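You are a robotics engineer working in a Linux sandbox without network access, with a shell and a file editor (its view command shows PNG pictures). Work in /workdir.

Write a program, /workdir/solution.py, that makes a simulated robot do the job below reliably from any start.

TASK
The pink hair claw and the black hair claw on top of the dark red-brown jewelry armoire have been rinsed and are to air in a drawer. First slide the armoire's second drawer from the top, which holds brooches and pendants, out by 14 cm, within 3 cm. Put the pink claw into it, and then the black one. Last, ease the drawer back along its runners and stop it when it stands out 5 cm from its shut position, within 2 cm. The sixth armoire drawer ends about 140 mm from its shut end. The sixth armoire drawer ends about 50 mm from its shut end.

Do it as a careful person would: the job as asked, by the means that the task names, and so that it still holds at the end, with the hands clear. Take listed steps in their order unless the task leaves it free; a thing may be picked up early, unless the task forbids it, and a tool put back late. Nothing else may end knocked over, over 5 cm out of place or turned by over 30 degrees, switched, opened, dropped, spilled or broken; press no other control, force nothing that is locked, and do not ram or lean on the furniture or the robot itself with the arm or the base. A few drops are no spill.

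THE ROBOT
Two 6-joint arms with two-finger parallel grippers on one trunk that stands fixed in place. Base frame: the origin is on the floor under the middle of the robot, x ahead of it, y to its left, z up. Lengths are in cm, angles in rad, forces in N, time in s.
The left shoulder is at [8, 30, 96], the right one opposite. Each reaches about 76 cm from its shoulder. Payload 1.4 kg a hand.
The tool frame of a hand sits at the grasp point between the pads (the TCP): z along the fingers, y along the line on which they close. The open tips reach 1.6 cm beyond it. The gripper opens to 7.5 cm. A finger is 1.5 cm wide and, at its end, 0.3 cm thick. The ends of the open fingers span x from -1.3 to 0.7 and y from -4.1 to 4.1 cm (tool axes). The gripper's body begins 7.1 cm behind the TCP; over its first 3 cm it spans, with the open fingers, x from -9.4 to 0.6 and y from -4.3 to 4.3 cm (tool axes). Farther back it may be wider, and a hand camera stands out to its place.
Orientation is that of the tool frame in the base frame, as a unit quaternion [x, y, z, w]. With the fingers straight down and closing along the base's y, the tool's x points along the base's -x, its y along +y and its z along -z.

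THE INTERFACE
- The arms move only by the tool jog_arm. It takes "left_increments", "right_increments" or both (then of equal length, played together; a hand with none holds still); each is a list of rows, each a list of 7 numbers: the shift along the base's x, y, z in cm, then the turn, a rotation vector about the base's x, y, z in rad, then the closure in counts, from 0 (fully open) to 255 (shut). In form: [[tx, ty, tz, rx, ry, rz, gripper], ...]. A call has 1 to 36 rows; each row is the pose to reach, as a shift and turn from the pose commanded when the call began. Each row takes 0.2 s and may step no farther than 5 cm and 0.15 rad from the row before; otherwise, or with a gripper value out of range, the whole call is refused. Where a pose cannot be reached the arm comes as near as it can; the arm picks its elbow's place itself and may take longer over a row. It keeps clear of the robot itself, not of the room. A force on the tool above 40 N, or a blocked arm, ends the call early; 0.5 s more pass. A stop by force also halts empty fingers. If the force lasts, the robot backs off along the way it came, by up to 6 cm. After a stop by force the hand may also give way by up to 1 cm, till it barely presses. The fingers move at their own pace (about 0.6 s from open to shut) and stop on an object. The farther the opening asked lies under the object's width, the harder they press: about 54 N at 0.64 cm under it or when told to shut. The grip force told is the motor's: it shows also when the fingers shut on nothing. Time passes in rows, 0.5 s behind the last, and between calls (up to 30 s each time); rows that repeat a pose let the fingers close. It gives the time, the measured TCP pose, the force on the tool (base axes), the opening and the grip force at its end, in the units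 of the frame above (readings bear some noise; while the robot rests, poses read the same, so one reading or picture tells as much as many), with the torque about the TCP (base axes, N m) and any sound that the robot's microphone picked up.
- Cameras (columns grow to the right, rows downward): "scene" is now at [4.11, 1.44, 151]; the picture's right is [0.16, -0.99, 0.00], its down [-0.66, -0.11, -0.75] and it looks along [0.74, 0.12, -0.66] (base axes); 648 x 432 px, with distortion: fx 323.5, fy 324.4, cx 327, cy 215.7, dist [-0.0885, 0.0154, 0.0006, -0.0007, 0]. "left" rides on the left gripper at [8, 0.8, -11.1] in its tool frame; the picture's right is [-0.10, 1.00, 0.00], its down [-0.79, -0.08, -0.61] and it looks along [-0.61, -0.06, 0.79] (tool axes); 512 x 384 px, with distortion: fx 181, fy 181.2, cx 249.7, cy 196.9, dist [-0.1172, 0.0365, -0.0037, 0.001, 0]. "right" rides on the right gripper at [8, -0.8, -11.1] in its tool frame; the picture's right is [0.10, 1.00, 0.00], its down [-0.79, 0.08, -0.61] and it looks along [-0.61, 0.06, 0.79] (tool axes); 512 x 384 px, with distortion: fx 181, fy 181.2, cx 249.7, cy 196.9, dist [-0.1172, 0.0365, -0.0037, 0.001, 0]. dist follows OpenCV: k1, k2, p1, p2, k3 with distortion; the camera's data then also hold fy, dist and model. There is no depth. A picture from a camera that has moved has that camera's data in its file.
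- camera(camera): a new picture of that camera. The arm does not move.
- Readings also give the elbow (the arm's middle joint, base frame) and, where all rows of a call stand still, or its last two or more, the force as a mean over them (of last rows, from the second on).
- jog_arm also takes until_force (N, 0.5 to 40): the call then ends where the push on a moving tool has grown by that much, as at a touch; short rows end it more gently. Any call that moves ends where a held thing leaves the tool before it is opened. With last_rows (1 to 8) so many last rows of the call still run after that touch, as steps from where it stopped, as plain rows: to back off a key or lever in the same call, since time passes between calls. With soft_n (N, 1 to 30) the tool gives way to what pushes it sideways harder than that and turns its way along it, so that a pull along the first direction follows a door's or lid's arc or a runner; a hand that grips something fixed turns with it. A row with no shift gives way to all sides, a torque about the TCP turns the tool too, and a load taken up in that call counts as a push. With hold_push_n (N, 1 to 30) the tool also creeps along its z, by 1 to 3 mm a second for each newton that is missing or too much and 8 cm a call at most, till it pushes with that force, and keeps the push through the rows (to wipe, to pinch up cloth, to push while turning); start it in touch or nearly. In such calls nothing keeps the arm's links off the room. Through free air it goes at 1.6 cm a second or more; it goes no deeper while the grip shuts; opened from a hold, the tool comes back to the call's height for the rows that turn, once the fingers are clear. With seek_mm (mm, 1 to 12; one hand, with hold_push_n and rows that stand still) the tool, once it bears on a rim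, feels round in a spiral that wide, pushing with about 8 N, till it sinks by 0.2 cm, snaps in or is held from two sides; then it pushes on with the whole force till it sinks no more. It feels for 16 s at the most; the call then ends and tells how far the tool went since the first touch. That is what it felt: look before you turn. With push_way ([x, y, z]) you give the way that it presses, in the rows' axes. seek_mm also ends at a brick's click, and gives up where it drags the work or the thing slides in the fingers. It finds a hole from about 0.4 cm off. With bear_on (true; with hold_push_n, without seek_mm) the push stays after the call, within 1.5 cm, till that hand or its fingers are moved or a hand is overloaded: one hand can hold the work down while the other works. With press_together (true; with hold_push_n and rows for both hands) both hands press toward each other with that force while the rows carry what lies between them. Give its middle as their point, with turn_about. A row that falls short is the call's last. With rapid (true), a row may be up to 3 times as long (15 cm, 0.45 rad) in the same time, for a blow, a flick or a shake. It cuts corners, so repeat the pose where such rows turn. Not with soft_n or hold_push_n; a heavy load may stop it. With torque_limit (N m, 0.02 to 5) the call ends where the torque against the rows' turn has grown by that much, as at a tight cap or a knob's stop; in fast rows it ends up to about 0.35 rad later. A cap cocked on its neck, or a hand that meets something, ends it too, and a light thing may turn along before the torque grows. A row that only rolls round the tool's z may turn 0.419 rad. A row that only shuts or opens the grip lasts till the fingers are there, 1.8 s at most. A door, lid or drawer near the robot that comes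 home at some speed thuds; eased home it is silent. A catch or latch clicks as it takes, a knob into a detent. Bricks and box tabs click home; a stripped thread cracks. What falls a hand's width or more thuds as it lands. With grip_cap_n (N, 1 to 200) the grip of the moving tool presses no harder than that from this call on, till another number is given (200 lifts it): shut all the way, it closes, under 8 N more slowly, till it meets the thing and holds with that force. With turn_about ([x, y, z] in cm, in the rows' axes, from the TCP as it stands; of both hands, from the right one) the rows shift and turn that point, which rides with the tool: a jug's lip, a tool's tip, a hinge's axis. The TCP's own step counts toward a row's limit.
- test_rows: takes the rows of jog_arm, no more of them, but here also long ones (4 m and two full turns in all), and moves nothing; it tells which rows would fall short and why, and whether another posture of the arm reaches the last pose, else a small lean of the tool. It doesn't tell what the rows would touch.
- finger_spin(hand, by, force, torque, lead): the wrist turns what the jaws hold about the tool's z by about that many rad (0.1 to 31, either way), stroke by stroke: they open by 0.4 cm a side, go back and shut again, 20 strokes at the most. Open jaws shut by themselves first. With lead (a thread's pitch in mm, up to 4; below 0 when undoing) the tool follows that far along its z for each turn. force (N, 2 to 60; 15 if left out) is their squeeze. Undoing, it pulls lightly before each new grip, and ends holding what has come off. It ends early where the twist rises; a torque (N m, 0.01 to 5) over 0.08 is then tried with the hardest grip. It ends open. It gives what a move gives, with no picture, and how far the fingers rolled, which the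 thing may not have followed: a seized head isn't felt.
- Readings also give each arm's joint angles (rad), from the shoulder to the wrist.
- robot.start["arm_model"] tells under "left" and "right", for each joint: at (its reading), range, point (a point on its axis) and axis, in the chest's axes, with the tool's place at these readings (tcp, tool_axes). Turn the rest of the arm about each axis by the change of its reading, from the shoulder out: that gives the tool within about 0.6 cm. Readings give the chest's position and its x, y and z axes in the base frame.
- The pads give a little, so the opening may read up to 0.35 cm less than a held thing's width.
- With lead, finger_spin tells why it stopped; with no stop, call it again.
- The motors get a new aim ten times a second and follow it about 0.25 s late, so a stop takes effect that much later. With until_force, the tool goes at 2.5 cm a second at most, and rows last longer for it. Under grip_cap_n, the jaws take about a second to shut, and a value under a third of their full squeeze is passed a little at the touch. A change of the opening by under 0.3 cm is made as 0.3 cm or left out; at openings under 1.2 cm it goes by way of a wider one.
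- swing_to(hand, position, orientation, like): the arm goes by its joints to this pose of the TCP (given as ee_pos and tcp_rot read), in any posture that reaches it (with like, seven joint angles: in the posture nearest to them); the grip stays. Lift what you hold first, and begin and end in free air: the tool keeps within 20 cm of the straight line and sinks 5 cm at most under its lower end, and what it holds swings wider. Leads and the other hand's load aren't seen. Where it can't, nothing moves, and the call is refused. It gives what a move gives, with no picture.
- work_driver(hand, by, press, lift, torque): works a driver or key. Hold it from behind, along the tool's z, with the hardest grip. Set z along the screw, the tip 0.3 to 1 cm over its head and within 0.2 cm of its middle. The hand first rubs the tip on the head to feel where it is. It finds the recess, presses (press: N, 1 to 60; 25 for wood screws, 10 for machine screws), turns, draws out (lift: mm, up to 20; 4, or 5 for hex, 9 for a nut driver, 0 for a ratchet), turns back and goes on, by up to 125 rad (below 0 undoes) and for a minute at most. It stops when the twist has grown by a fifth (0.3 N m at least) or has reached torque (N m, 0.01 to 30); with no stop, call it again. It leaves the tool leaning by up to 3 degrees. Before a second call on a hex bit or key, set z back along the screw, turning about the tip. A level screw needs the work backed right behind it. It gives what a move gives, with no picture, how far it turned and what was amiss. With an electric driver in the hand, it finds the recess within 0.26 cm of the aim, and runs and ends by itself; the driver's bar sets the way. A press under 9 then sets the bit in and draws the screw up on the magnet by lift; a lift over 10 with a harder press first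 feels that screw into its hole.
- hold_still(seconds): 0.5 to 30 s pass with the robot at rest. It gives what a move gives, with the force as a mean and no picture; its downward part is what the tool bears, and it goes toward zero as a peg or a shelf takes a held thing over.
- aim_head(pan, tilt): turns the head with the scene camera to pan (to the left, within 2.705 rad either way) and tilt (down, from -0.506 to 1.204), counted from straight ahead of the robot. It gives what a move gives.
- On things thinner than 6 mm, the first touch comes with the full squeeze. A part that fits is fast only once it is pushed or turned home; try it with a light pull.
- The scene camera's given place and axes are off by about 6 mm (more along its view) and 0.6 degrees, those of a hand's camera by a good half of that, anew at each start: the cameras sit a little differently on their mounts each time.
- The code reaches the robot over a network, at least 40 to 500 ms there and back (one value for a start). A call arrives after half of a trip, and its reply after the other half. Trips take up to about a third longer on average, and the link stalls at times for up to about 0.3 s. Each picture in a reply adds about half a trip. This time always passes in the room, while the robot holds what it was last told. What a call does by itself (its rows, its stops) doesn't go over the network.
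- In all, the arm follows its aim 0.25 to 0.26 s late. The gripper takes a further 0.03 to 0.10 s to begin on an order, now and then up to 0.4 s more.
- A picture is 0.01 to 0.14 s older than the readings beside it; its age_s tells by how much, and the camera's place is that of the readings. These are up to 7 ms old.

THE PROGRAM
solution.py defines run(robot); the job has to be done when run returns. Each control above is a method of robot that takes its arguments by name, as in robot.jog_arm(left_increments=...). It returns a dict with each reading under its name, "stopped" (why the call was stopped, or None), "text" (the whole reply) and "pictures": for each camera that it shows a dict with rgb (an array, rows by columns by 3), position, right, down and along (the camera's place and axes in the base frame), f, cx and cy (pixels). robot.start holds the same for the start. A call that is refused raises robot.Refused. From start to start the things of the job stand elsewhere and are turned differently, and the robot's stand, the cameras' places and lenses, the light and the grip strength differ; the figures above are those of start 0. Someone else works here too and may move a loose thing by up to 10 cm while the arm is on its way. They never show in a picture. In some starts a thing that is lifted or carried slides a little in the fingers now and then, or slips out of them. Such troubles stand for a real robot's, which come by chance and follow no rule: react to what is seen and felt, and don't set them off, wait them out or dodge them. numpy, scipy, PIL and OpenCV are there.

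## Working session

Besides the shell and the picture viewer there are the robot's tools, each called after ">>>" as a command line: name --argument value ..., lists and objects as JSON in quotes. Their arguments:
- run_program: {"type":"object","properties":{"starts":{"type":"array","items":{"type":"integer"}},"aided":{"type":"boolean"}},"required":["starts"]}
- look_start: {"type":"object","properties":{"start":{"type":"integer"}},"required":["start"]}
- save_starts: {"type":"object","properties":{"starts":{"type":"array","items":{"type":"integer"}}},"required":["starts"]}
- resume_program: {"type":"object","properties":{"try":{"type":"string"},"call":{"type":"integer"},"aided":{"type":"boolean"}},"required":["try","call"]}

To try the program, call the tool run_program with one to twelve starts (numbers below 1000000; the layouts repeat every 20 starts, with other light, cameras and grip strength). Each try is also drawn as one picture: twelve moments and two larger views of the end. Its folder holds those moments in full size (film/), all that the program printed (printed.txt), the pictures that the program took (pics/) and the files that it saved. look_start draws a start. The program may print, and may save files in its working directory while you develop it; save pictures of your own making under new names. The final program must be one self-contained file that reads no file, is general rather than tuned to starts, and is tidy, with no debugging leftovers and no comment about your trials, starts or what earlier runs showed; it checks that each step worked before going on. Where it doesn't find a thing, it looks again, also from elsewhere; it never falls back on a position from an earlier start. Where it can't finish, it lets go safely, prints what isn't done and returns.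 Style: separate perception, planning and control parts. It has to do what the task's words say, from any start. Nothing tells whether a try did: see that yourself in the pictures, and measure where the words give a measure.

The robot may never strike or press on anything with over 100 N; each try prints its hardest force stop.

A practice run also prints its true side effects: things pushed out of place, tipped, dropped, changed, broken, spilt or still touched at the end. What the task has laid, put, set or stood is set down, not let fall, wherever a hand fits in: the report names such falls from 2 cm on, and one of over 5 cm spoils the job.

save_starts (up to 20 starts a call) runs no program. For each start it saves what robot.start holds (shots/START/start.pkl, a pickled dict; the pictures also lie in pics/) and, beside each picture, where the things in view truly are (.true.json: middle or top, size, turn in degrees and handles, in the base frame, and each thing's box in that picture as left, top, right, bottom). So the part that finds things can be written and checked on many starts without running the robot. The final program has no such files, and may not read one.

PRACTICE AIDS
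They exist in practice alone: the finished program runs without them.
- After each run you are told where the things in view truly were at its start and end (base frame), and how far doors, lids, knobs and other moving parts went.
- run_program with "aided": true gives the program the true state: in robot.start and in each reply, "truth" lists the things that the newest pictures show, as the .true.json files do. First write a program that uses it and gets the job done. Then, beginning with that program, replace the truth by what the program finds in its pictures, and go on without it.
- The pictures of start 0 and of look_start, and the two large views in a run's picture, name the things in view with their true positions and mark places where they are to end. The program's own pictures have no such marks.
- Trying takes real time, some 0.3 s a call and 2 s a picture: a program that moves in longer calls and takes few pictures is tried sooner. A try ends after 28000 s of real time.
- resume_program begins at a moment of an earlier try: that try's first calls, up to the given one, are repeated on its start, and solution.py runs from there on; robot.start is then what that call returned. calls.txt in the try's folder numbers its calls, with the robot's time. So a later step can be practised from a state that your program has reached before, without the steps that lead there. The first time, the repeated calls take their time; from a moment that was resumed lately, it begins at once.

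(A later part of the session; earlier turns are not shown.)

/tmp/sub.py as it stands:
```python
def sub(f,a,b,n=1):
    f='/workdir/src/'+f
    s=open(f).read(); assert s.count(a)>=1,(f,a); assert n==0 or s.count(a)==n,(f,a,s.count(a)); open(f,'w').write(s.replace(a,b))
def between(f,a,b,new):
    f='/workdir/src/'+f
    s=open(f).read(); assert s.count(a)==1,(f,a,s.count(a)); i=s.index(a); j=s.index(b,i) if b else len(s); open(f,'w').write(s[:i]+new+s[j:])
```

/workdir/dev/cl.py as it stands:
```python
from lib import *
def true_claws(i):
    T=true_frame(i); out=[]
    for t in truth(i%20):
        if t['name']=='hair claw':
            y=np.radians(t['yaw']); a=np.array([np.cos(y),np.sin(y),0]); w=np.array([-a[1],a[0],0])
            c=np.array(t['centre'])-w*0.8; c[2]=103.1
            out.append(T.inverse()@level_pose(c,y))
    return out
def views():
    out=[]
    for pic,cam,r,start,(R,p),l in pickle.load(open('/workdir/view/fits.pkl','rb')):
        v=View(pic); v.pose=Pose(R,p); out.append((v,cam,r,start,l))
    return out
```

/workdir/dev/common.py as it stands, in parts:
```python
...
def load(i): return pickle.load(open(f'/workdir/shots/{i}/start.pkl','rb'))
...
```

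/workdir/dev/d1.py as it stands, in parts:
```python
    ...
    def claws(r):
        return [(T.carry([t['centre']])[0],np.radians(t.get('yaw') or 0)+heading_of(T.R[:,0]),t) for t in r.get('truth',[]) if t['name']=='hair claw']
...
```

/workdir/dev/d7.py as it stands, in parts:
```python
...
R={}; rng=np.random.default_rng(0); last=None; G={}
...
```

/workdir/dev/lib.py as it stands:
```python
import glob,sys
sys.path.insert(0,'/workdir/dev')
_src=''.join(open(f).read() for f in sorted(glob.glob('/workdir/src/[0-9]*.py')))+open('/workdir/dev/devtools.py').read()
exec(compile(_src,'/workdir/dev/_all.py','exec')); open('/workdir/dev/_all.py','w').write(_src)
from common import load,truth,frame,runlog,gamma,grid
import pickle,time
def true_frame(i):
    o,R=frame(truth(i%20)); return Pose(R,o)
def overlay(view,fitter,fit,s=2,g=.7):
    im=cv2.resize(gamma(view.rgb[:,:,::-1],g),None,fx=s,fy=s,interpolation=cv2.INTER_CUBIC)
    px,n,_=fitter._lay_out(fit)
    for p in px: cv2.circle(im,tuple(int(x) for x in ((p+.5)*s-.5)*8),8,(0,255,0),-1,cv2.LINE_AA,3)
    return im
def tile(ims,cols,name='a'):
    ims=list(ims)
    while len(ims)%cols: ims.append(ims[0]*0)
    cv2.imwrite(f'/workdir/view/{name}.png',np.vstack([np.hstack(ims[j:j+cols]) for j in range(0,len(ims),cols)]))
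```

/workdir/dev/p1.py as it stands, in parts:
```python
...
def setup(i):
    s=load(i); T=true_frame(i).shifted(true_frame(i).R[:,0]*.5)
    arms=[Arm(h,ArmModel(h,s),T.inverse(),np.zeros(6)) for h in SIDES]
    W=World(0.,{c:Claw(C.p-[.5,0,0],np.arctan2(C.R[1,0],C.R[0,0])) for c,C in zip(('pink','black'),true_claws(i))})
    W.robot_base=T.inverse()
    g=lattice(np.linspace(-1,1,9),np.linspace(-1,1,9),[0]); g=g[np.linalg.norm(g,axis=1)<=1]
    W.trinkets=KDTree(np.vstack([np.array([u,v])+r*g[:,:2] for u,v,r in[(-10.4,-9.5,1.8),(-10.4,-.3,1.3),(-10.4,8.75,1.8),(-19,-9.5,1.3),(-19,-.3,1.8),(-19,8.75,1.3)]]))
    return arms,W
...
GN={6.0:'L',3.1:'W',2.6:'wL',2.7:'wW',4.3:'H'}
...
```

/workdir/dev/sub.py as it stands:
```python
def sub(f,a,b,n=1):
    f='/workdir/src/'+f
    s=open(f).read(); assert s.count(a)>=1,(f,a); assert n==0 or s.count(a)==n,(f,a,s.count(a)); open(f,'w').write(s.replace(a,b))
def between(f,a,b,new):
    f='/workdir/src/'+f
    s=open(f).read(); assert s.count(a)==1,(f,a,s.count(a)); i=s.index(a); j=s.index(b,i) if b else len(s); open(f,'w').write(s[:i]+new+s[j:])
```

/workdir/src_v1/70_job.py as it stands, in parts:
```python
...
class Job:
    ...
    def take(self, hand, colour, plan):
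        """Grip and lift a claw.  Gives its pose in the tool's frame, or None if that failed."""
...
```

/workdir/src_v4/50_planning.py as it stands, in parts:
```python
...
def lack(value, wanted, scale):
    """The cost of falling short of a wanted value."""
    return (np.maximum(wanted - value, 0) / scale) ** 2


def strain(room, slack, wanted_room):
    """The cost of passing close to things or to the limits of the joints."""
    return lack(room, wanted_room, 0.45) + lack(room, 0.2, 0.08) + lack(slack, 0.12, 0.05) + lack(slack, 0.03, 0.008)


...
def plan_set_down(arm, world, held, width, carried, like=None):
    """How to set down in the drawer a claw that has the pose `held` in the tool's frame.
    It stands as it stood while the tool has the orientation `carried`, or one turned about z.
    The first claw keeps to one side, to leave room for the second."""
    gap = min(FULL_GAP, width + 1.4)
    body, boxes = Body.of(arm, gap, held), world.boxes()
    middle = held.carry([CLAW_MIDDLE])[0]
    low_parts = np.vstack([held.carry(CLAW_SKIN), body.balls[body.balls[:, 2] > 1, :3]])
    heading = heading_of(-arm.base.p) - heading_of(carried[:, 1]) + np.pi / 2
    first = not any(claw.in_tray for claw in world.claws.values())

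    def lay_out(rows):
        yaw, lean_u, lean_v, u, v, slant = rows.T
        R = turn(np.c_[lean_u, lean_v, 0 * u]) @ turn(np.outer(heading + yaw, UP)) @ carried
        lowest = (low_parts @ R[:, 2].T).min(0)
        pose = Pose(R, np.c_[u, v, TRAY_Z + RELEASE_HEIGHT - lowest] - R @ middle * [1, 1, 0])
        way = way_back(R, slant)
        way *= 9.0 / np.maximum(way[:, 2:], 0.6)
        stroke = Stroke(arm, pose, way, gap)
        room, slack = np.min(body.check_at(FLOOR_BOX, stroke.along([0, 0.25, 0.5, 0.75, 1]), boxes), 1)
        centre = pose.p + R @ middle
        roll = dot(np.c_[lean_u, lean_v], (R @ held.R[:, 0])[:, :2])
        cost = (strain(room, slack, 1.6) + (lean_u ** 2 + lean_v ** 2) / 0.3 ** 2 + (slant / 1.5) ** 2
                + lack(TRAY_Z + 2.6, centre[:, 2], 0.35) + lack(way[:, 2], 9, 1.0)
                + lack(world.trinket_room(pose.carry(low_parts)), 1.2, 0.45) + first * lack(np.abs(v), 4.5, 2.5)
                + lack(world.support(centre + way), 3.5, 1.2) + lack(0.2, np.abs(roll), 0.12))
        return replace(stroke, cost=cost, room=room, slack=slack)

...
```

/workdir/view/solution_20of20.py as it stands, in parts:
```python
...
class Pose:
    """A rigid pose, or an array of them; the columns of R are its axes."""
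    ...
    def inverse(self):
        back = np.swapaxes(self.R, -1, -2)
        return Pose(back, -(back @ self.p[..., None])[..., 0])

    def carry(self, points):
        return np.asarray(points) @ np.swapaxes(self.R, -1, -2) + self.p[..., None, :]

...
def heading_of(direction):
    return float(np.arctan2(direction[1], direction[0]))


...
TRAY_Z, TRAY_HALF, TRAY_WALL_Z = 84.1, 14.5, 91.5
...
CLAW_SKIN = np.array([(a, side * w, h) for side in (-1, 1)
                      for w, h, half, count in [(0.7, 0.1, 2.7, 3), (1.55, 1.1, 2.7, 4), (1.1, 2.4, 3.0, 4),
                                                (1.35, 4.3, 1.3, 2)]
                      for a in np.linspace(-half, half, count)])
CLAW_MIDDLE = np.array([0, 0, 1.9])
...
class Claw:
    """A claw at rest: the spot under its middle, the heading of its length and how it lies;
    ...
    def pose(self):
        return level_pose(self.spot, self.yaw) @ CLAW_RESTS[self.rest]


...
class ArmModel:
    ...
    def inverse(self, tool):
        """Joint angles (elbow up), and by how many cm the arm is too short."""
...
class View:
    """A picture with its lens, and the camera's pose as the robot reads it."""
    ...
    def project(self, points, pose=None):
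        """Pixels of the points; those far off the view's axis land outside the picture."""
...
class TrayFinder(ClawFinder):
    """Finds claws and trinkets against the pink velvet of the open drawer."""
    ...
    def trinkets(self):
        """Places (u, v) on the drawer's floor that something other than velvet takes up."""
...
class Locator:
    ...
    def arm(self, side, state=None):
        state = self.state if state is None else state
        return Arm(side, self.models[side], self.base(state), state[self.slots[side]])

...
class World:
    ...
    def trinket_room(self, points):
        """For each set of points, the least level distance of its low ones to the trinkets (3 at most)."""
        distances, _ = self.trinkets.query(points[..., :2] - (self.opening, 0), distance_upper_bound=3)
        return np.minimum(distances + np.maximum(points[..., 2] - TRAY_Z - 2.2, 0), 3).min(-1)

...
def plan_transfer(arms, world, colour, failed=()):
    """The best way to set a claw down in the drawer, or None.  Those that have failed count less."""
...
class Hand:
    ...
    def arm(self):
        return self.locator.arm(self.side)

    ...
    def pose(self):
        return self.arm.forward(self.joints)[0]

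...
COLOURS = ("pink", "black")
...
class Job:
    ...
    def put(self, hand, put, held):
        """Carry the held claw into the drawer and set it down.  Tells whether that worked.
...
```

```bash
cd /workdir/dev; export OMP_NUM_THREADS=1 OPENBLAS_NUM_THREADS=1; cat > p4.py <<'E'
from p1 import *
rng=np.random.default_rng(3)
for i in eval(sys.argv[1]):
    arms,W=setup(i); W.opening=15.4; o=[]
    sd=np.array([0.015,0.02,0.025,0.03,0.03,0.03])
    arms=[replace(a,offsets=rng.normal(0,sd)) for a in arms]
    for col in COLOURS:
        T=plan_transfer(arms,W,col)
        if not T: o.append('NONE'); break
        held=T.take.pose.inverse()@W.claws[col].pose
        C=T.put.pose@held
        o.append(f"{GN[T.grip.width]:2} {T.take.arm.side[0]} c{T.take.cost:4.1f} put c{T.put.cost:4.1f} r{T.put.room:.1f} tr{W.trinket_room(C.carry(CLAW_SKIN)):.1f} tilt{np.degrees(np.arccos(C.R[2,2])):3.0f} at{C.p[:2].round(0)} |")
        W.claws[col]=Claw(np.r_[C.carry([CLAW_MIDDLE])[0][:2],TRAY_Z],heading_of(C.R[:,0]))
    print(f'{i:2}',*o,flush=True)
E
(python3 p4.py "range(0,10)" > /tmp/a.txt &  python3 p4.py "range(10,20)" > /tmp/b.txt; wait); cat /tmp/a.txt /tmp/b.txt
python3 - <<'E'
from lib import *
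ims=[]
for r in ('027_start1702','027_start1609','026_start1657','027_start1714','027_start1681','026_start1644'):
    L=pickle.load(open(f'/workdir/runs/{r}/log.pkl','rb'))
    k=[k for k in L['kept'] if k['kind']=='tray'][0]
    pics=L['calls'][k['call']][2]['pictures']; v=View(list(pics.values())[0]); v.pose=Pose(*k['pose']); v.hidden=np.unpackbits(k['hidden']).reshape(v.hidden.shape)
    t=TrayFinder(v,k['opening']).trinkets(); im=cv2.resize(v.rgb[:,:,::-1].astype(np.uint8),None,fx=2,fy=2)
    for p in v.project(np.c_[t,np.full(len(t),TRAY_Z+.4)]): cv2.circle(im,tuple(int(x) for x in p*2),0,(0,255,0),-1)
    ims.append(im[60:440,220:760])
tile(ims,3,'tr')
E
```

```text
 0 W  l c 2.5 put c 2.0 r1.3 tr1.1 tilt 18 at[ 3. -5.] | L  r c 2.0 put c 4.2 r0.7 tr1.1 tilt  9 at[2. 4.] |
 1 L  l c 3.4 put c 8.2 r0.4 tr1.0 tilt 15 at[ 3. -4.] | L  l c 4.4 put c10.3 r0.4 tr0.9 tilt 20 at[3. 3.] |
 2 W  l c 5.2 put c 7.8 r1.2 tr1.1 tilt 31 at[3. 7.] | L  l c 2.4 put c 6.1 r0.9 tr0.7 tilt 20 at[ 3. -5.] |
 3 W  r c10.2 put c 1.0 r1.3 tr1.1 tilt 11 at[ 1. -6.] | L  r c 1.9 put c 3.1 r1.0 tr1.0 tilt 14 at[3. 5.] |
 4 wW r c22.1 put c 0.3 r1.6 tr1.5 tilt  9 at[ 2. -5.] | L  r c 2.0 put c 2.9 r1.0 tr0.9 tilt 15 at[3. 4.] |
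 5 L  r c 6.2 put c 1.5 r1.2 tr1.2 tilt 11 at[2. 4.] | L  r c 1.9 put c 5.6 r0.6 tr1.1 tilt 14 at[ 2. -7.] |
 6 L  r c 4.8 put c 1.9 r1.1 tr1.1 tilt 12 at[2. 4.] | W  r c 1.5 put c 5.2 r1.4 tr0.2 tilt 10 at[ 3. -9.] |
 7 W  l c 2.1 put c 1.4 r1.3 tr1.1 tilt 15 at[ 3. -5.] | L  l c 2.5 put c 4.0 r0.9 tr1.0 tilt 19 at[3. 4.] |
 8 W  r c 3.5 put c 4.3 r1.2 tr1.0 tilt 23 at[3. 5.] | W  r c 1.2 put c 4.6 r1.4 tr0.3 tilt  9 at[ 3. -7.] |
 9 W  r c21.2 put c 7.3 r1.2 tr1.2 tilt 30 at[2. 5.] | L  r c 2.1 put c 4.1 r0.9 tr1.0 tilt 17 at[ 3. -5.] |
10 W  l c 1.9 put c 1.3 r1.2 tr1.2 tilt 13 at[ 3. -5.] | W  l c 2.4 put c 5.4 r1.3 tr0.3 tilt 14 at[3. 9.] |
11 W  r c 2.2 put c 2.5 r1.3 tr1.0 tilt 19 at[3. 4.] | L  r c 2.5 put c 4.2 r0.9 tr1.0 tilt 17 at[ 3. -5.] |
12 L  r c 1.7 put c 3.7 r1.0 tr1.0 tilt 17 at[ 2. -5.] | W  r c 2.4 put c 5.4 r1.0 tr0.7 tilt 19 at[0. 6.] |
13 L  r c 1.6 put c 4.0 r1.1 tr1.0 tilt 22 at[2. 5.] | W  r c 2.2 put c 5.0 r1.0 tr0.9 tilt 19 at[ 0. -9.] |
14 W  r c 4.0 put c 6.1 r0.9 tr0.9 tilt 22 at[ 0. -9.] | L  r c 4.9 put c 2.6 r1.2 tr1.1 tilt 19 at[2. 3.] |
15 W  r c 2.8 put c 3.1 r1.2 tr1.1 tilt 21 at[3. 4.] | W  r c 2.2 put c 5.1 r1.1 tr0.7 tilt 20 at[ 1. -9.] |
16 W  l c 2.4 put c 1.8 r1.2 tr1.1 tilt 17 at[ 3. -5.] | L  l c 1.8 put c 2.8 r1.0 tr1.1 tilt 13 at[2. 4.] |
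17 L  r c 4.2 put c 8.1 r0.6 tr1.0 tilt 22 at[2. 4.] | L  r c 1.9 put c 3.6 r0.9 tr1.1 tilt 16 at[ 2. -5.] |
18 L  l c 1.9 put c 4.3 r1.2 tr1.0 tilt 22 at[2. 3.] | W  l c 2.8 put c 2.5 r1.2 tr1.1 tilt 19 at[ 3. -5.] |
19 L  l c 2.3 put c 4.1 r1.0 tr1.0 tilt 19 at[ 2. -5.] | W  r c 1.7 put c 4.6 r1.0 tr0.8 tilt 20 at[1. 5.] |
```

View /workdir/view/tr.png

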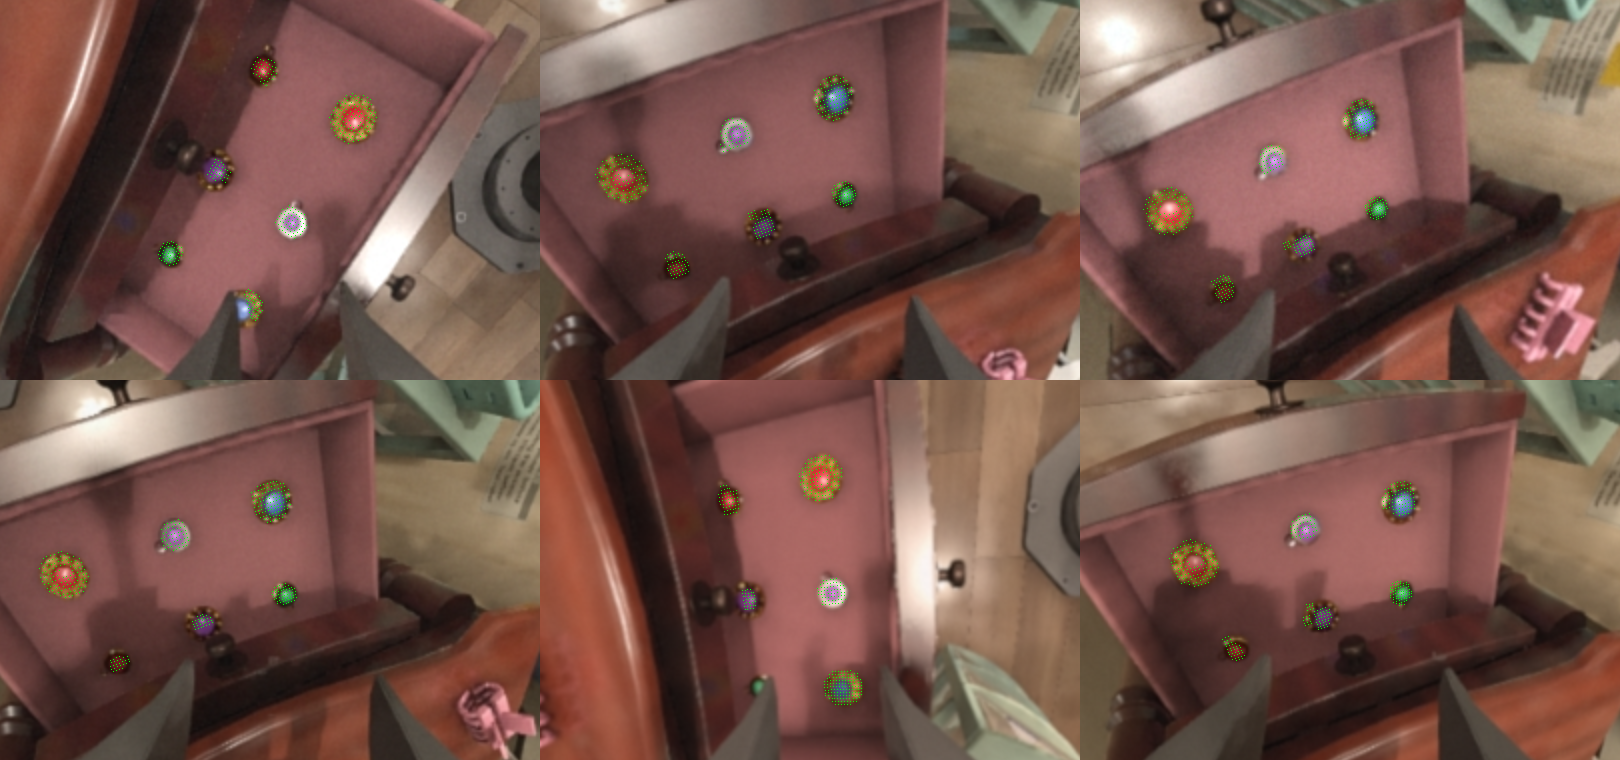

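```bash
cd /workdir/dev; export OMP_NUM_THREADS=1 OPENBLAS_NUM_THREADS=1; python3 - <<'E'
from sub import *
sub('50_planning.py','''    middle = held.carry([CLAW_MIDDLE])[0]
    low_parts = np.vstack([held.carry(CLAW_SKIN), body.balls[body.balls[:, 2] > 1, :3]])
''','''    middle, skin = held.carry([CLAW_MIDDLE])[0], held.carry(CLAW_SKIN)
    low_parts = np.vstack([skin, body.balls[body.balls[:, 2] > 1, :3]])
''')
sub('50_planning.py','''        cost = (strain(room, slack, 1.6) + (lean_u''','''        footing = world.trinket_room(pose.carry(skin) * [1, 1, 0])
        cost = (strain(room, slack, 1.6) + (lean_u''')
sub('50_planning.py','''                + lack(TRAY_Z + 2.6, centre[:, 2], 0.35) + lack(way[:, 2], 9, 1.0)
''','''                + lack(TRAY_Z + 2.6, centre[:, 2], 0.35) + lack(way[:, 2], 9, 1.0) + lack(footing, 0.7, 0.13)
''')
E
sed -i 's/W.trinket_room(C.carry(CLAW_SKIN))/W.trinket_room(C.carry(CLAW_SKIN)*[1,1,0])/' p4.py
(python3 p4.py "range(0,10)" > /tmp/a.txt &  python3 p4.py "range(10,20)" > /tmp/b.txt; wait); cat /tmp/a.txt /tmp/b.txt
```

```text
 0 W  l c 2.5 put c 2.3 r1.3 tr1.1 tilt 19 at[ 3. -5.] | W  l c 3.9 put c 8.9 r1.0 tr0.7 tilt 31 at[0. 9.] |
 1 L  l c 3.4 put c 8.3 r0.4 tr0.7 tilt 15 at[ 3. -4.] | L  l c 4.4 put c 9.5 r0.4 tr0.9 tilt 21 at[2. 4.] |
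 2 W  l c 5.2 put c 8.1 r1.1 tr0.7 tilt 31 at[ 3. -6.] | W  r c 3.4 put c 3.4 r1.1 tr0.8 tilt 17 at[1. 6.] |
 3 W  r c10.2 put c 3.1 r1.1 tr0.9 tilt 18 at[1. 4.] | L  r c 1.9 put c12.4 r0.7 tr0.7 tilt 32 at[8. 3.] |
 4 wW r c22.1 put c 0.3 r1.5 tr1.5 tilt  8 at[ 1. -5.] | L  r c 2.0 put c 6.9 r0.5 tr0.7 tilt  7 at[3. 4.] |
 5 L  r c 6.2 put c 2.4 r1.2 tr1.1 tilt 14 at[ 2. -3.] | L  r c 1.9 put c 6.1 r0.7 tr0.7 tilt 17 at[1. 7.] |
 6 L  r c 4.8 put c 2.2 r1.2 tr1.1 tilt 14 at[ 2. -3.] | W  r c 1.5 put c 2.0 r1.2 tr0.7 tilt 16 at[3. 4.] |
 7 W  l c 2.1 put c 1.4 r1.3 tr1.1 tilt 15 at[ 3. -5.] | L  l c 2.5 put c 4.0 r1.0 tr0.8 tilt 20 at[3. 4.] |
 8 W  r c 3.5 put c 5.0 r1.1 tr0.7 tilt 24 at[3. 5.] | W  r c 1.2 put c 4.7 r1.1 tr0.7 tilt 23 at[ 2. -5.] |
 9 W  r c21.2 put c 7.2 r0.9 tr0.9 tilt 26 at[2. 5.] | L  r c 2.1 put c 4.2 r0.9 tr0.7 tilt 17 at[ 3. -5.] |
10 W  l c 1.9 put c 1.3 r1.2 tr1.0 tilt 13 at[ 3. -5.] | W  l c 2.4 put c 2.5 r1.2 tr1.1 tilt 19 at[2. 4.] |
11 W  r c 2.2 put c 4.4 r0.9 tr0.7 tilt 17 at[ 0. -9.] | W  r c 1.5 put c 2.1 r1.2 tr0.7 tilt 16 at[3. 4.] |
12 L  r c 1.7 put c 2.8 r1.0 tr0.8 tilt 15 at[2. 4.] | W  r c 2.4 put c 7.8 r0.9 tr0.7 tilt 24 at[ 0. -8.] |
13 L  r c 1.6 put c 4.9 r0.9 tr0.9 tilt 21 at[2. 5.] | W  r c 2.2 put c 6.3 r0.9 tr0.7 tilt 20 at[ 0. -9.] |
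14 W  r c 4.0 put c 6.2 r0.9 tr0.7 tilt 22 at[ 0. -9.] | L  r c 4.9 put c 1.1 r1.3 tr1.1 tilt 11 at[2. 2.] |
15 W  r c 2.8 put c 2.8 r1.1 tr0.9 tilt 17 at[ 2. -5.] | W  r c 2.2 put c 5.0 r1.0 tr0.7 tilt 20 at[0. 6.] |
16 W  l c 2.4 put c 1.8 r1.2 tr1.1 tilt 17 at[ 3. -5.] | L  l c 1.8 put c 4.8 r0.9 tr0.7 tilt 18 at[2. 3.] |
17 L  r c 4.2 put c 8.3 r0.7 tr0.9 tilt 24 at[3. 4.] | L  r c 1.9 put c 3.7 r0.9 tr0.8 tilt 17 at[ 2. -5.] |
18 L  l c 1.9 put c 3.9 r1.0 tr0.7 tilt 19 at[ 3. -4.] | W  l c 2.8 put c12.8 r0.5 tr0.7 tilt 29 at[1. 6.] |
19 L  l c 2.3 put c 4.1 r1.0 tr0.9 tilt 19 at[ 2. -5.] | W  r c 1.7 put c 1.8 r1.2 tr0.7 tilt 15 at[3. 4.] |
```

```bash
cd /workdir && cmp solution.py view/solution_20of20.py && echo same && wc -l solution.py && python3 dev/lint.py; awk 'length>120' solution.py | wc -l; diff -r src src_v4; ls
```

```text
same
1761 solution.py
once: ['__getitem__', '__matmul__']
undefined set()
blank4 [] trailing 0
0
diff -r src/50_planning.py src_v4/50_planning.py
267,268c267,268
<     middle, skin = held.carry([CLAW_MIDDLE])[0], held.carry(CLAW_SKIN)
<     low_parts = np.vstack([skin, body.balls[body.balls[:, 2] > 1, :3]])
---
>     middle = held.carry([CLAW_MIDDLE])[0]
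>     low_parts = np.vstack([held.carry(CLAW_SKIN), body.balls[body.balls[:, 2] > 1, :3]])
283d282
<         footing = world.trinket_room(pose.carry(skin) * [1, 1, 0])
285c284
<                 + lack(TRAY_Z + 2.6, centre[:, 2], 0.35) + lack(way[:, 2], 9, 1.0) + lack(footing, 0.7, 0.13)
---
>                 + lack(TRAY_Z + 2.6, centre[:, 2], 0.35) + lack(way[:, 2], 9, 1.0)
build.py
dev
pics
runs
shots
solution.py
src
src_v1
src_v2
src_v3
src_v4
start0
view
```

```bash
cd /workdir && sed -n 1,420p solution.py
```

```text
"""Air two hair claws in the second drawer of a jewelry armoire.

Lengths are in cm, angles in rad.  All planning is done in the armoire's frame:
the origin is on the floor under the tip of the shut drawers' knobs, u (first
axis) points out of the front, v runs along the front and z is up.

Parts: geometry, models of the things and of the robot, perception, planning,
control, and the job itself.
"""
from contextlib import suppress
from dataclasses import dataclass, field, replace
from functools import partial

import cv2
import numpy as np
from scipy.spatial import KDTree
from scipy.spatial.transform import Rotation


# ------------------------------------------------------------------ geometry

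OUT, ALONG, UP = np.eye(3)


def unit(vectors):
    return vectors / np.maximum(np.linalg.norm(vectors, axis=-1, keepdims=True), 1e-9)


def dot(a, b):
    return np.sum(a * b, axis=-1)


def turn(rotation_vectors):
    vectors = np.asarray(rotation_vectors, float)
    matrices = Rotation.from_rotvec(vectors.reshape(-1, 3)).as_matrix()
    return matrices.reshape(vectors.shape + (3,))


def turn_vector(matrices):
    vectors = Rotation.from_matrix(matrices.reshape(-1, 3, 3)).as_rotvec()
    return vectors.reshape(matrices.shape[:-1])


def lattice(*axes):
    """All combinations of the given values, one per row."""
    return np.stack(np.meshgrid(*axes, indexing="ij"), -1).reshape(-1, len(axes))


def resample(polyline, step):
    """Evenly spaced points on a polyline, with the unit tangents there."""
    polyline = np.asarray(polyline, float)
    legs = np.diff(polyline, axis=0)
    ends = np.r_[0, np.cumsum(np.linalg.norm(legs, axis=1))]
    count = max(1, round(ends[-1] / step))
    at = (np.arange(count) + 0.5) * ends[-1] / count
    leg = np.searchsorted(ends, at) - 1
    tangents = unit(legs[leg])
    return polyline[leg] + tangents * (at - ends[leg])[:, None], tangents


@dataclass
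class Pose:
    """A rigid pose, or an array of them; the columns of R are its axes."""
    R: np.ndarray
    p: np.ndarray

    def __matmul__(self, other):
        return Pose(self.R @ other.R, self.p + (self.R @ other.p[..., None])[..., 0])

    def __getitem__(self, index):
        return Pose(self.R[index], self.p[index])

    def inverse(self):
        back = np.swapaxes(self.R, -1, -2)
        return Pose(back, -(back @ self.p[..., None])[..., 0])

    def carry(self, points):
        return np.asarray(points) @ np.swapaxes(self.R, -1, -2) + self.p[..., None, :]

    def shifted(self, shift):
        p = self.p + shift
        return Pose(np.broadcast_to(self.R, p.shape + (3,)), p)

    def nudged(self, step):
        """Moved by step = (shift, turn about its own origin), in the outer axes."""
        return Pose(turn(step[..., 3:6]) @ self.R, self.p + step[..., :3])

    def step_to(self, other):
        spin = turn_vector(other.R @ np.swapaxes(self.R, -1, -2))
        return np.concatenate([other.p - self.p, spin], -1)


def level_pose(place, yaw):
    return Pose(turn(np.multiply.outer(yaw, UP)), np.asarray(place, float))


def heading_of(direction):
    return float(np.arctan2(direction[1], direction[0]))


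def ramp(values, zero, one):
    return np.clip((values - zero) / (one - zero), 0, 1)


def minimise(cost, low, high, trials, rounds, seeds=()):
    """The row between the bounds with the least cost, and that cost (evolution search)."""
    random = np.random.default_rng(1)
    pool = np.vstack([random.uniform(low, high, (2 * trials, len(low))), *seeds])
    costs = cost(pool)
    for _ in range(rounds):
        best = np.argsort(costs)[:max(8, trials // 6)]
        pool, costs = pool[best], costs[best]
        base, ahead, behind = pool[random.integers(len(pool), size=(3, trials))]
        fresh = base + random.uniform(0, 1, (trials, 1)) * (pool[0] - base) + 0.7 * (ahead - behind)
        fresh = np.clip(fresh, low, high)
        pool, costs = np.vstack([pool, fresh]), np.r_[costs, cost(fresh)]
    return pool[costs.argmin()], float(costs.min())


# ------------------------------------------------------ models of the things

# The armoire: its top with the rounded rim, its drawers' fronts and knobs (from the top down),
# the tray of the drawer that is used, and the corner posts.
TOP_Z = 103.1
RIM_Z, RIM_RADIUS = 102.3, 0.82
HALF_RIM = [(-1.88, 0), (-2.1, 3), (-2.5, 6), (-3.0, 9), (-3.4, 12), (-3.6, 14),
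            (-2.07, 16.8), (-3.1, 21.65), (-36.8, 21.65), (-36.8, 0)]
RIM = np.array(HALF_RIM + [(u, -v) for u, v in HALF_RIM[-2::-1]])
FRONT_HALF, FRONT_MIDDLE, FRONT_END, FRONT_BACK = 15.3, -2.05, -3.46, -4.75
FRONTS = [(92.65, 97.7), (83.4, 92.05), (73.65, 82.8), (64.5, 73.3), (54.95, 64.0)]
KNOB_HEIGHTS = [95.0, 87.8, 78.5, 68.9, 59.5]
DRAWER = 1
PLATE_U, PLATE_RADIUS = -2.0, 1.46
KNOB_U, KNOB_WIDTH = -0.7, 2.0
TRAY_Z, TRAY_HALF, TRAY_WALL_Z = 84.1, 14.5, 91.5
TOP_KNOB_BOX = [(-3.0, -1.3, KNOB_HEIGHTS[0] - 1.3), (0.3, 1.3, KNOB_HEIGHTS[0] + 1.3)]
POST_U, POST_V, POST_RADIUS = -5.2, 18.15, 2.25


def front_u(v):
    """Where the bowed face of a shut drawer lies."""
    return FRONT_MIDDLE + (FRONT_END - FRONT_MIDDLE) * (np.asarray(v) / FRONT_HALF) ** 2


def lid_outline():
    """The outer edge of the armoire's top, seen from above."""
    return RIM + RIM_RADIUS * np.sign(RIM - RIM.mean(0))


@dataclass
class Edges:
    """Points on edges that show in pictures.  A rounded edge has a radius and
    shows where the line of sight grazes it, on the side that `outward` names."""
    points: np.ndarray
    tangents: np.ndarray
    outward: np.ndarray
    radius: np.ndarray
    slides: np.ndarray
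    STEP = 0.3

    @staticmethod
    def along(polyline, outward=(0, 0, 0), radius=0.0, slides=False):
        points, tangents = resample(polyline, Edges.STEP)
        ones = np.ones(len(points))
        return Edges(points, tangents, np.outer(ones, outward), ones * radius, ones * slides)

    @staticmethod
    def joined(parts):
        return Edges(*(np.concatenate(values)
                       for values in zip(*(vars(part).values() for part in parts))))


def armoire_edges():
    rim = Edges.along(np.c_[RIM, np.full(len(RIM), RIM_Z)], radius=RIM_RADIUS)
    rim.outward = np.cross(rim.tangents, UP)
    parts = [rim]
    across = np.linspace(-FRONT_HALF, FRONT_HALF, 13)
    circle = np.linspace(0, 2 * np.pi, 25)
    for index, ((low, high), knob_z) in enumerate(zip(FRONTS, KNOB_HEIGHTS)):
        slides = index == DRAWER
        for z in (low, high):
            bow = np.c_[front_u(across), across, np.full(13, z)]
            parts.append(Edges.along(bow, slides=slides))
        for v in (-FRONT_HALF, FRONT_HALF):
            parts.append(Edges.along([(FRONT_END, v, low), (FRONT_END, v, high)], slides=slides))
        plate = np.c_[np.full(25, PLATE_U), PLATE_RADIUS * np.cos(circle),
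                      knob_z + PLATE_RADIUS * np.sin(circle)]
        parts.append(Edges.along(plate, slides=slides))
    high = FRONTS[DRAWER][1]
    parts.append(Edges.along([(FRONT_BACK, -FRONT_HALF, high), (FRONT_BACK, FRONT_HALF, high)],
                             slides=True))
    for side in (-1, 1):
        wall = [(u, side * (TRAY_HALF + 0.5), TRAY_WALL_Z) for u in (FRONT_BACK, -22)]
        parts.append(Edges.along(wall, slides=True))
        post = [(POST_U, side * POST_V, z) for z in (60, 87)]
        parts.append(Edges.along(post, outward=side * ALONG, radius=POST_RADIUS))
    return Edges.joined(parts)


def sight_blockers(opening):
    """Boxes (low corner, high corner) that lie just inside the armoire's wood."""
    low, high = FRONTS[DRAWER]
    boxes = [[(-35, -19.0, 0), (FRONT_END - 0.4, 19.0, 101.5)],
             [(-36, -21.0, 101.8), (-3.7, 21.0, 102.8)],
             [(-36, -7.0, 101.8), (-2.4, 7.0, 102.8)],
             [(opening + FRONT_BACK + 0.2, -14.9, low + 0.2), (opening + FRONT_END - 0.2, 14.9, high - 0.2)],
             [(opening + FRONT_BACK + 0.2, -8.0, low + 0.2), (opening + FRONT_MIDDLE - 0.6, 8.0, high - 0.2)],
             [(-30, -14.6, low + 0.2), (opening + FRONT_BACK, 14.6, TRAY_WALL_Z - 0.3)]]
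    return np.array(boxes)


# A claw, standing on its teeth with its wings up; the axes are its length, its width and its height.
CLAW_LENGTH, CLAW_WIDTH, CLAW_HEIGHT = 6.0, 3.1, 4.3
CLAW_BARS = [lattice((-3, 3), (0.15 * side, 1.15 * side), (1.95, 2.4)) for side in (-1, 1)]
CLAW_WINGS = [np.array([(a, w * side, h) for a in (-1.3, 1.3)
                        for w, h in [(0.3, 2.4), (0.65, 2.4), (1.4, 4.2), (1.15, 4.3)]]) for side in (-1, 1)]
CLAW_TEETH = np.array([[(a + 0.3 * side, w * side, h)
                        for w, h in [(1.0, 2.0), (1.35, 1.35), (1.15, 0.65), (0.15, 0.2)]]
                       for side in (-1, 1) for a in np.linspace(-2.4, 2.4, 5)])
TOOTH_THICKNESS = 0.4
CLAW_PARTS = [np.array([(a * end, w * side, h) for end in (-1, 1) for side in (-1, 1) for a, w, h in
                        [(2.8, 0.4, 0), (2.8, 1.3, 0.5), (2.8, 1.55, 1.3), (3, 1.15, 2.4)]]),
              np.vstack(CLAW_WINGS)]
CLAW_CORNERS = np.vstack(CLAW_PARTS)
CLAW_SKIN = np.array([(a, side * w, h) for side in (-1, 1)
                      for w, h, half, count in [(0.7, 0.1, 2.7, 3), (1.55, 1.1, 2.7, 4), (1.1, 2.4, 3.0, 4),
                                                (1.35, 4.3, 1.3, 2)]
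                      for a in np.linspace(-half, half, count)])
CLAW_MIDDLE = np.array([0, 0, 1.9])


def resting(roll, tilt):
    """The claw, rolled about its length and tilted, with its middle over the origin and its foot at z = 0."""
    R = turn(tilt * ALONG) @ turn(roll * OUT)
    return Pose(R, -R @ CLAW_MIDDLE * [1, 1, 0] - UP * (CLAW_CORNERS @ R.T)[:, 2].min())


CLAW_RESTS = {"upright": resting(0, 0), "on its side": resting(1.6, 0), "upside down": resting(np.pi, 0),
              "on its end": resting(0, 1.52), "leaning": resting(0, 2.3)}


@dataclass
class Claw:
    """A claw at rest: the spot under its middle, the heading of its length and how it lies;
    and how well it matched a picture that showed that share of it."""
    spot: np.ndarray
    yaw: float
    rest: str = "upright"
    match: float = 0.0
    shown: float = 1.0

    @property
    def in_tray(self):
        return self.spot[2] < TRAY_WALL_Z

    @property
    def pose(self):
        return level_pose(self.spot, self.yaw) @ CLAW_RESTS[self.rest]


@dataclass(eq=False)
class Grip:
    """A way to hold a claw: the claw's axis that the fingers close along, the width between the pads,
    the places (in the claw's frame) that they press between, the height that the fingers stay over,
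    a cost, and which of its two sides the hand comes from."""
    axis: int
    width: float
    contacts: np.ndarray
    floor: float = 0.0
    cost: float = 0.0
    flipped: bool = False

    def heading(self, claw):
        return heading_of(claw.pose.R[:, self.axis]) + (0.5 - self.flipped) * np.pi


BY_ENDS = Grip(0, CLAW_LENGTH, lattice([0], (-0.6, 0, 0.6), [2.1]))
BY_TEETH = Grip(1, CLAW_WIDTH, lattice(np.linspace(-2.2, 2.2, 9), [0], [1.45]))
BY_WING_ENDS = Grip(0, 2.6, lattice([0], (-0.9, 0, 0.9), [3.8]), floor=2.4, cost=10.0)
BY_WINGS = Grip(1, 2.7, lattice((-0.6, 0, 0.6), [0], [3.9]), floor=2.4, cost=12.0)
BY_HEIGHT = Grip(2, CLAW_HEIGHT, lattice((-0.8, 0, 0.8), (-0.5, 0, 0.5), [2.1]), cost=2.0)
GRIPS = {rest: [replace(grip, flipped=flipped) for grip in grips for flipped in (False, True)]
         for rest, grips in {"upright": [BY_ENDS, BY_TEETH, BY_WING_ENDS, BY_WINGS],
                             "on its side": [BY_ENDS, BY_HEIGHT],
                             "upside down": [BY_ENDS, BY_TEETH],
                             "on its end": [BY_TEETH, BY_HEIGHT],
                             "leaning": [BY_TEETH, replace(BY_ENDS, cost=8.0)]}.items()}


TOP_BOX, FLOOR_BOX = 0, 1


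def solid_boxes(opening):
    """Boxes (low corner, high corner) round the armoire's parts; the top and the tray's floor come first."""
    low, high = FRONTS[DRAWER]
    back, face = opening + FRONT_BACK, opening + FRONT_MIDDLE
    boxes = [[(-37.6, -22.5, 101.3), (-1.1, 22.5, TOP_Z)],
             [(-30.0, -TRAY_HALF, low), (back, TRAY_HALF, TRAY_Z)],
             [(-37.0, -20.5, high + 0.5), (FRONT_MIDDLE, 20.5, 102.0)],
             [(-37.0, -20.5, 0.0), (0.0, 20.5, low - 2.5)],
             TOP_KNOB_BOX,
             [(back, -FRONT_HALF, low), (face - 1.3, FRONT_HALF, high)],
             [(back, -11.0, low), (face - 0.9, 11.0, high)]]
    for side in (-1, 1):
        v = sorted(side * np.array([TRAY_HALF - 0.1, FRONT_HALF]))
        boxes.append([(-30.0, v[0], low), (back, v[1], TRAY_WALL_Z)])
        v = sorted(side * np.array([FRONT_HALF, 22.0]))
        boxes.append([(-37.0, v[0], 0.0), (-2.9, v[1], 102.0)])
    return boxes


# Space that the arms keep out of: the back of the top, where bottles stand, and the
# room to either side of the armoire.
ROOM_BOXES = [[(-60, -31, 100), (-21.8, 21, 120)],
              [(-60, -90, 0), (5, -31, 130)],
              [(-60, -90, 0), (36, -30, 90)],
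              [(-60, 44, 0), (0, 110, 107)],
              [(-60, 50, 0), (-15, 110, 130)]]


# -------------------------------------------------------- model of the robot

SIDES = {"left": 1, "right": -1}
FULL_GAP = 7.5
PARKED = np.array([-0.45, -0.6, 1.6, 1.25, np.pi / 2, 0.0])
TRUNK_BOXES = [[(-12, -11, 0), (7, 11, 160)], [(-10, -40, 70), (17, 40, 86.5)], [(-10, -40, 70), (14.5, 40, 91)]]


def read_tool(readings, side):
    R = Rotation.from_quat(readings[side + "_tcp_rot"]).as_matrix()
    return Pose(R, np.array(readings[side + "_ee_pos"], float))


class ArmModel:
    """Kinematics of one arm in the base frame; joint angles come six to a row."""
    SHOULDER_OFFSET, UPPER_ARM, FOREARM, ELBOW_BEND = 2.0, 26.4, 25.22, 0.2402
    WRIST_LINK = 7.41
    WRIST_IN_TOOL = np.array([-4.45, 0.0, -16.6])

    def __init__(self, side, start):
        model = start["arm_model"][side]
        self.sign = SIDES[side]
        self.limits = np.delete(model["range"], 2, axis=0)
        self.shoulder = np.array([*model["point"][0][:2], model["point"][1][2]]) + start["chest position"]

    def forward(self, q):
        """The tool's pose, and the arm's skeleton: shoulder, elbow, forearm's end,
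        wrist centre and the end of the wrist motor."""
        azimuth = -self.sign * q[..., 0]
        radial = np.stack([np.cos(azimuth), np.sin(azimuth), 0 * azimuth], -1)
        sideways = np.cross(UP, radial)

        def leaning(angle):
            return radial * np.sin(angle)[..., None] + UP * np.cos(angle)[..., None]

        pitch = q[..., 1] + q[..., 2] + q[..., 3]
        shoulder = self.shoulder + self.SHOULDER_OFFSET * radial
        elbow = shoulder + self.UPPER_ARM * leaning(q[..., 1])
        cuff = elbow + self.FOREARM * leaning(q[..., 1] + q[..., 2] - self.ELBOW_BEND)
        wrist = cuff + self.WRIST_LINK * leaning(pitch)
        swing = (self.sign * (q[..., 4] - np.pi / 2))[..., None]
        roll = (self.sign * q[..., 5])[..., None]
        z = leaning(pitch) * np.cos(swing) + sideways * np.sin(swing)
        belly = leaning(pitch + np.pi / 2)
        x = belly * np.cos(roll) - np.cross(z, belly) * np.sin(roll)
        R = np.stack([x, np.cross(z, x), z], -1)
        skeleton = np.stack([shoulder, elbow, cuff, wrist, wrist - 7.0 * belly], -2)
        return Pose(R, wrist - R @ self.WRIST_IN_TOOL), skeleton

    def inverse(self, tool):
        """Joint angles (elbow up), and by how many cm the arm is too short."""
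        x, y, z = np.moveaxis(tool.R, -1, 0)
        wrist = tool.p + tool.R @ self.WRIST_IN_TOOL - self.shoulder
        radial = unit(wrist * [1, 1, 0])
        pitch = np.arctan2(dot(z, radial), z[..., 2]) % (2 * np.pi)
        out = dot(wrist, radial) - self.SHOULDER_OFFSET - self.WRIST_LINK * np.sin(pitch)
        rise = wrist[..., 2] - self.WRIST_LINK * np.cos(pitch)
        a, b = self.UPPER_ARM, self.FOREARM
        bend = np.arccos(np.clip((out ** 2 + rise ** 2 - a * a - b * b) / (2 * a * b), -1, 1))
        lean = np.arctan2(out, rise) - np.arctan2(b * np.sin(bend), a + b * np.cos(bend))
        belly = radial * np.cos(pitch)[..., None] - UP * np.sin(pitch)[..., None]
        q = np.stack([-self.sign * np.arctan2(radial[..., 1], radial[..., 0]),
                      lean, bend + self.ELBOW_BEND, pitch - lean - bend - self.ELBOW_BEND,
                      np.pi / 2 + self.sign * np.arcsin(np.clip(dot(z, np.cross(UP, radial)), -1, 1)),
                      self.sign * np.arctan2(dot(y, belly), dot(x, belly))], -1)
        return q, np.maximum(np.hypot(out, rise) - a - b, 0)

    def slack(self, q):
        """How far the joints are from their limits and the elbow from being straight."""
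        bend = q[..., 2] - self.ELBOW_BEND
        to_limits = np.minimum(q - self.limits[:, 0], self.limits[:, 1] - q).min(-1)
        return np.minimum(to_limits, 0.55 * bend * np.abs(bend))


def hand_hulls(gap):
    """Corners of the gripper's convex parts, in the tool's frame."""
    profile = [(0.3, 1.7, 0.3), (-1.2, 1.7, 0.3), (0.6, -4.8, 2.7), (-9.4, -4.6, 2.7),
               (0.6, -6.5, 2.7), (-9.4, -6.5, 2.7)]
    fingers = [np.array([(x, side * (gap / 2 + y), z) for x, z, thick in profile for y in (0, thick)])
               for side in (-1, 1)]
    return fingers + [lattice((-9.4, 0.6), (-4.3, 4.3), (-8.5, -6.4)),
                      lattice((-7.5, -1.4), (-3, 3), (-19, -8.5))]


def open_gripper_edges(side):
    """Edges of the wide open gripper that its own camera sees, in the tool's frame."""
    finger = [[(0.36, 4.12, 1.7), (0.45, 4.55, -1.08), (0.54, 6.08, -5.01), (0.61, 6.11, -5.97)],
              [(0.3, 3.75, 1.7), (-1.18, 3.79, 1.3), (-3.0, 3.85, -0.99), (-4.99, 3.88, -3.77)]]
    racks = [[(0.55, -3.0, -6.35), (0.55, -0.3, -6.38)], [(0.54, 0.5, -7.39), (0.54, 2.5, -7.4)],
             [(0.55, 4.2, -6.17), (0.55, 6.0, -6.17)], [(0.55, 6.23, -6.21), (-3.0, 6.21, -6.23)],
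             [(0.55, -6.19, -6.7), (-3.0, -6.16, -6.73)]]
    lines = [np.multiply(line, (1, mirror, 1)) for line in finger for mirror in (-1, 1)]
    lines += [np.multiply(line, (1, -SIDES[side], 1)) for line in racks]
    return Edges.joined([Edges.along(line) for line in lines])


def hand_balls(side, gap):
    """Balls (x, y, z, radius) that fill the gripper and its camera, in the tool's frame."""
    balls = []
    for z, back, thick, count in [(1.55, -1.2, 0.3, 3), (0.5, -1.9, 0.55, 3), (-0.8, -2.9, 0.8, 4),
```

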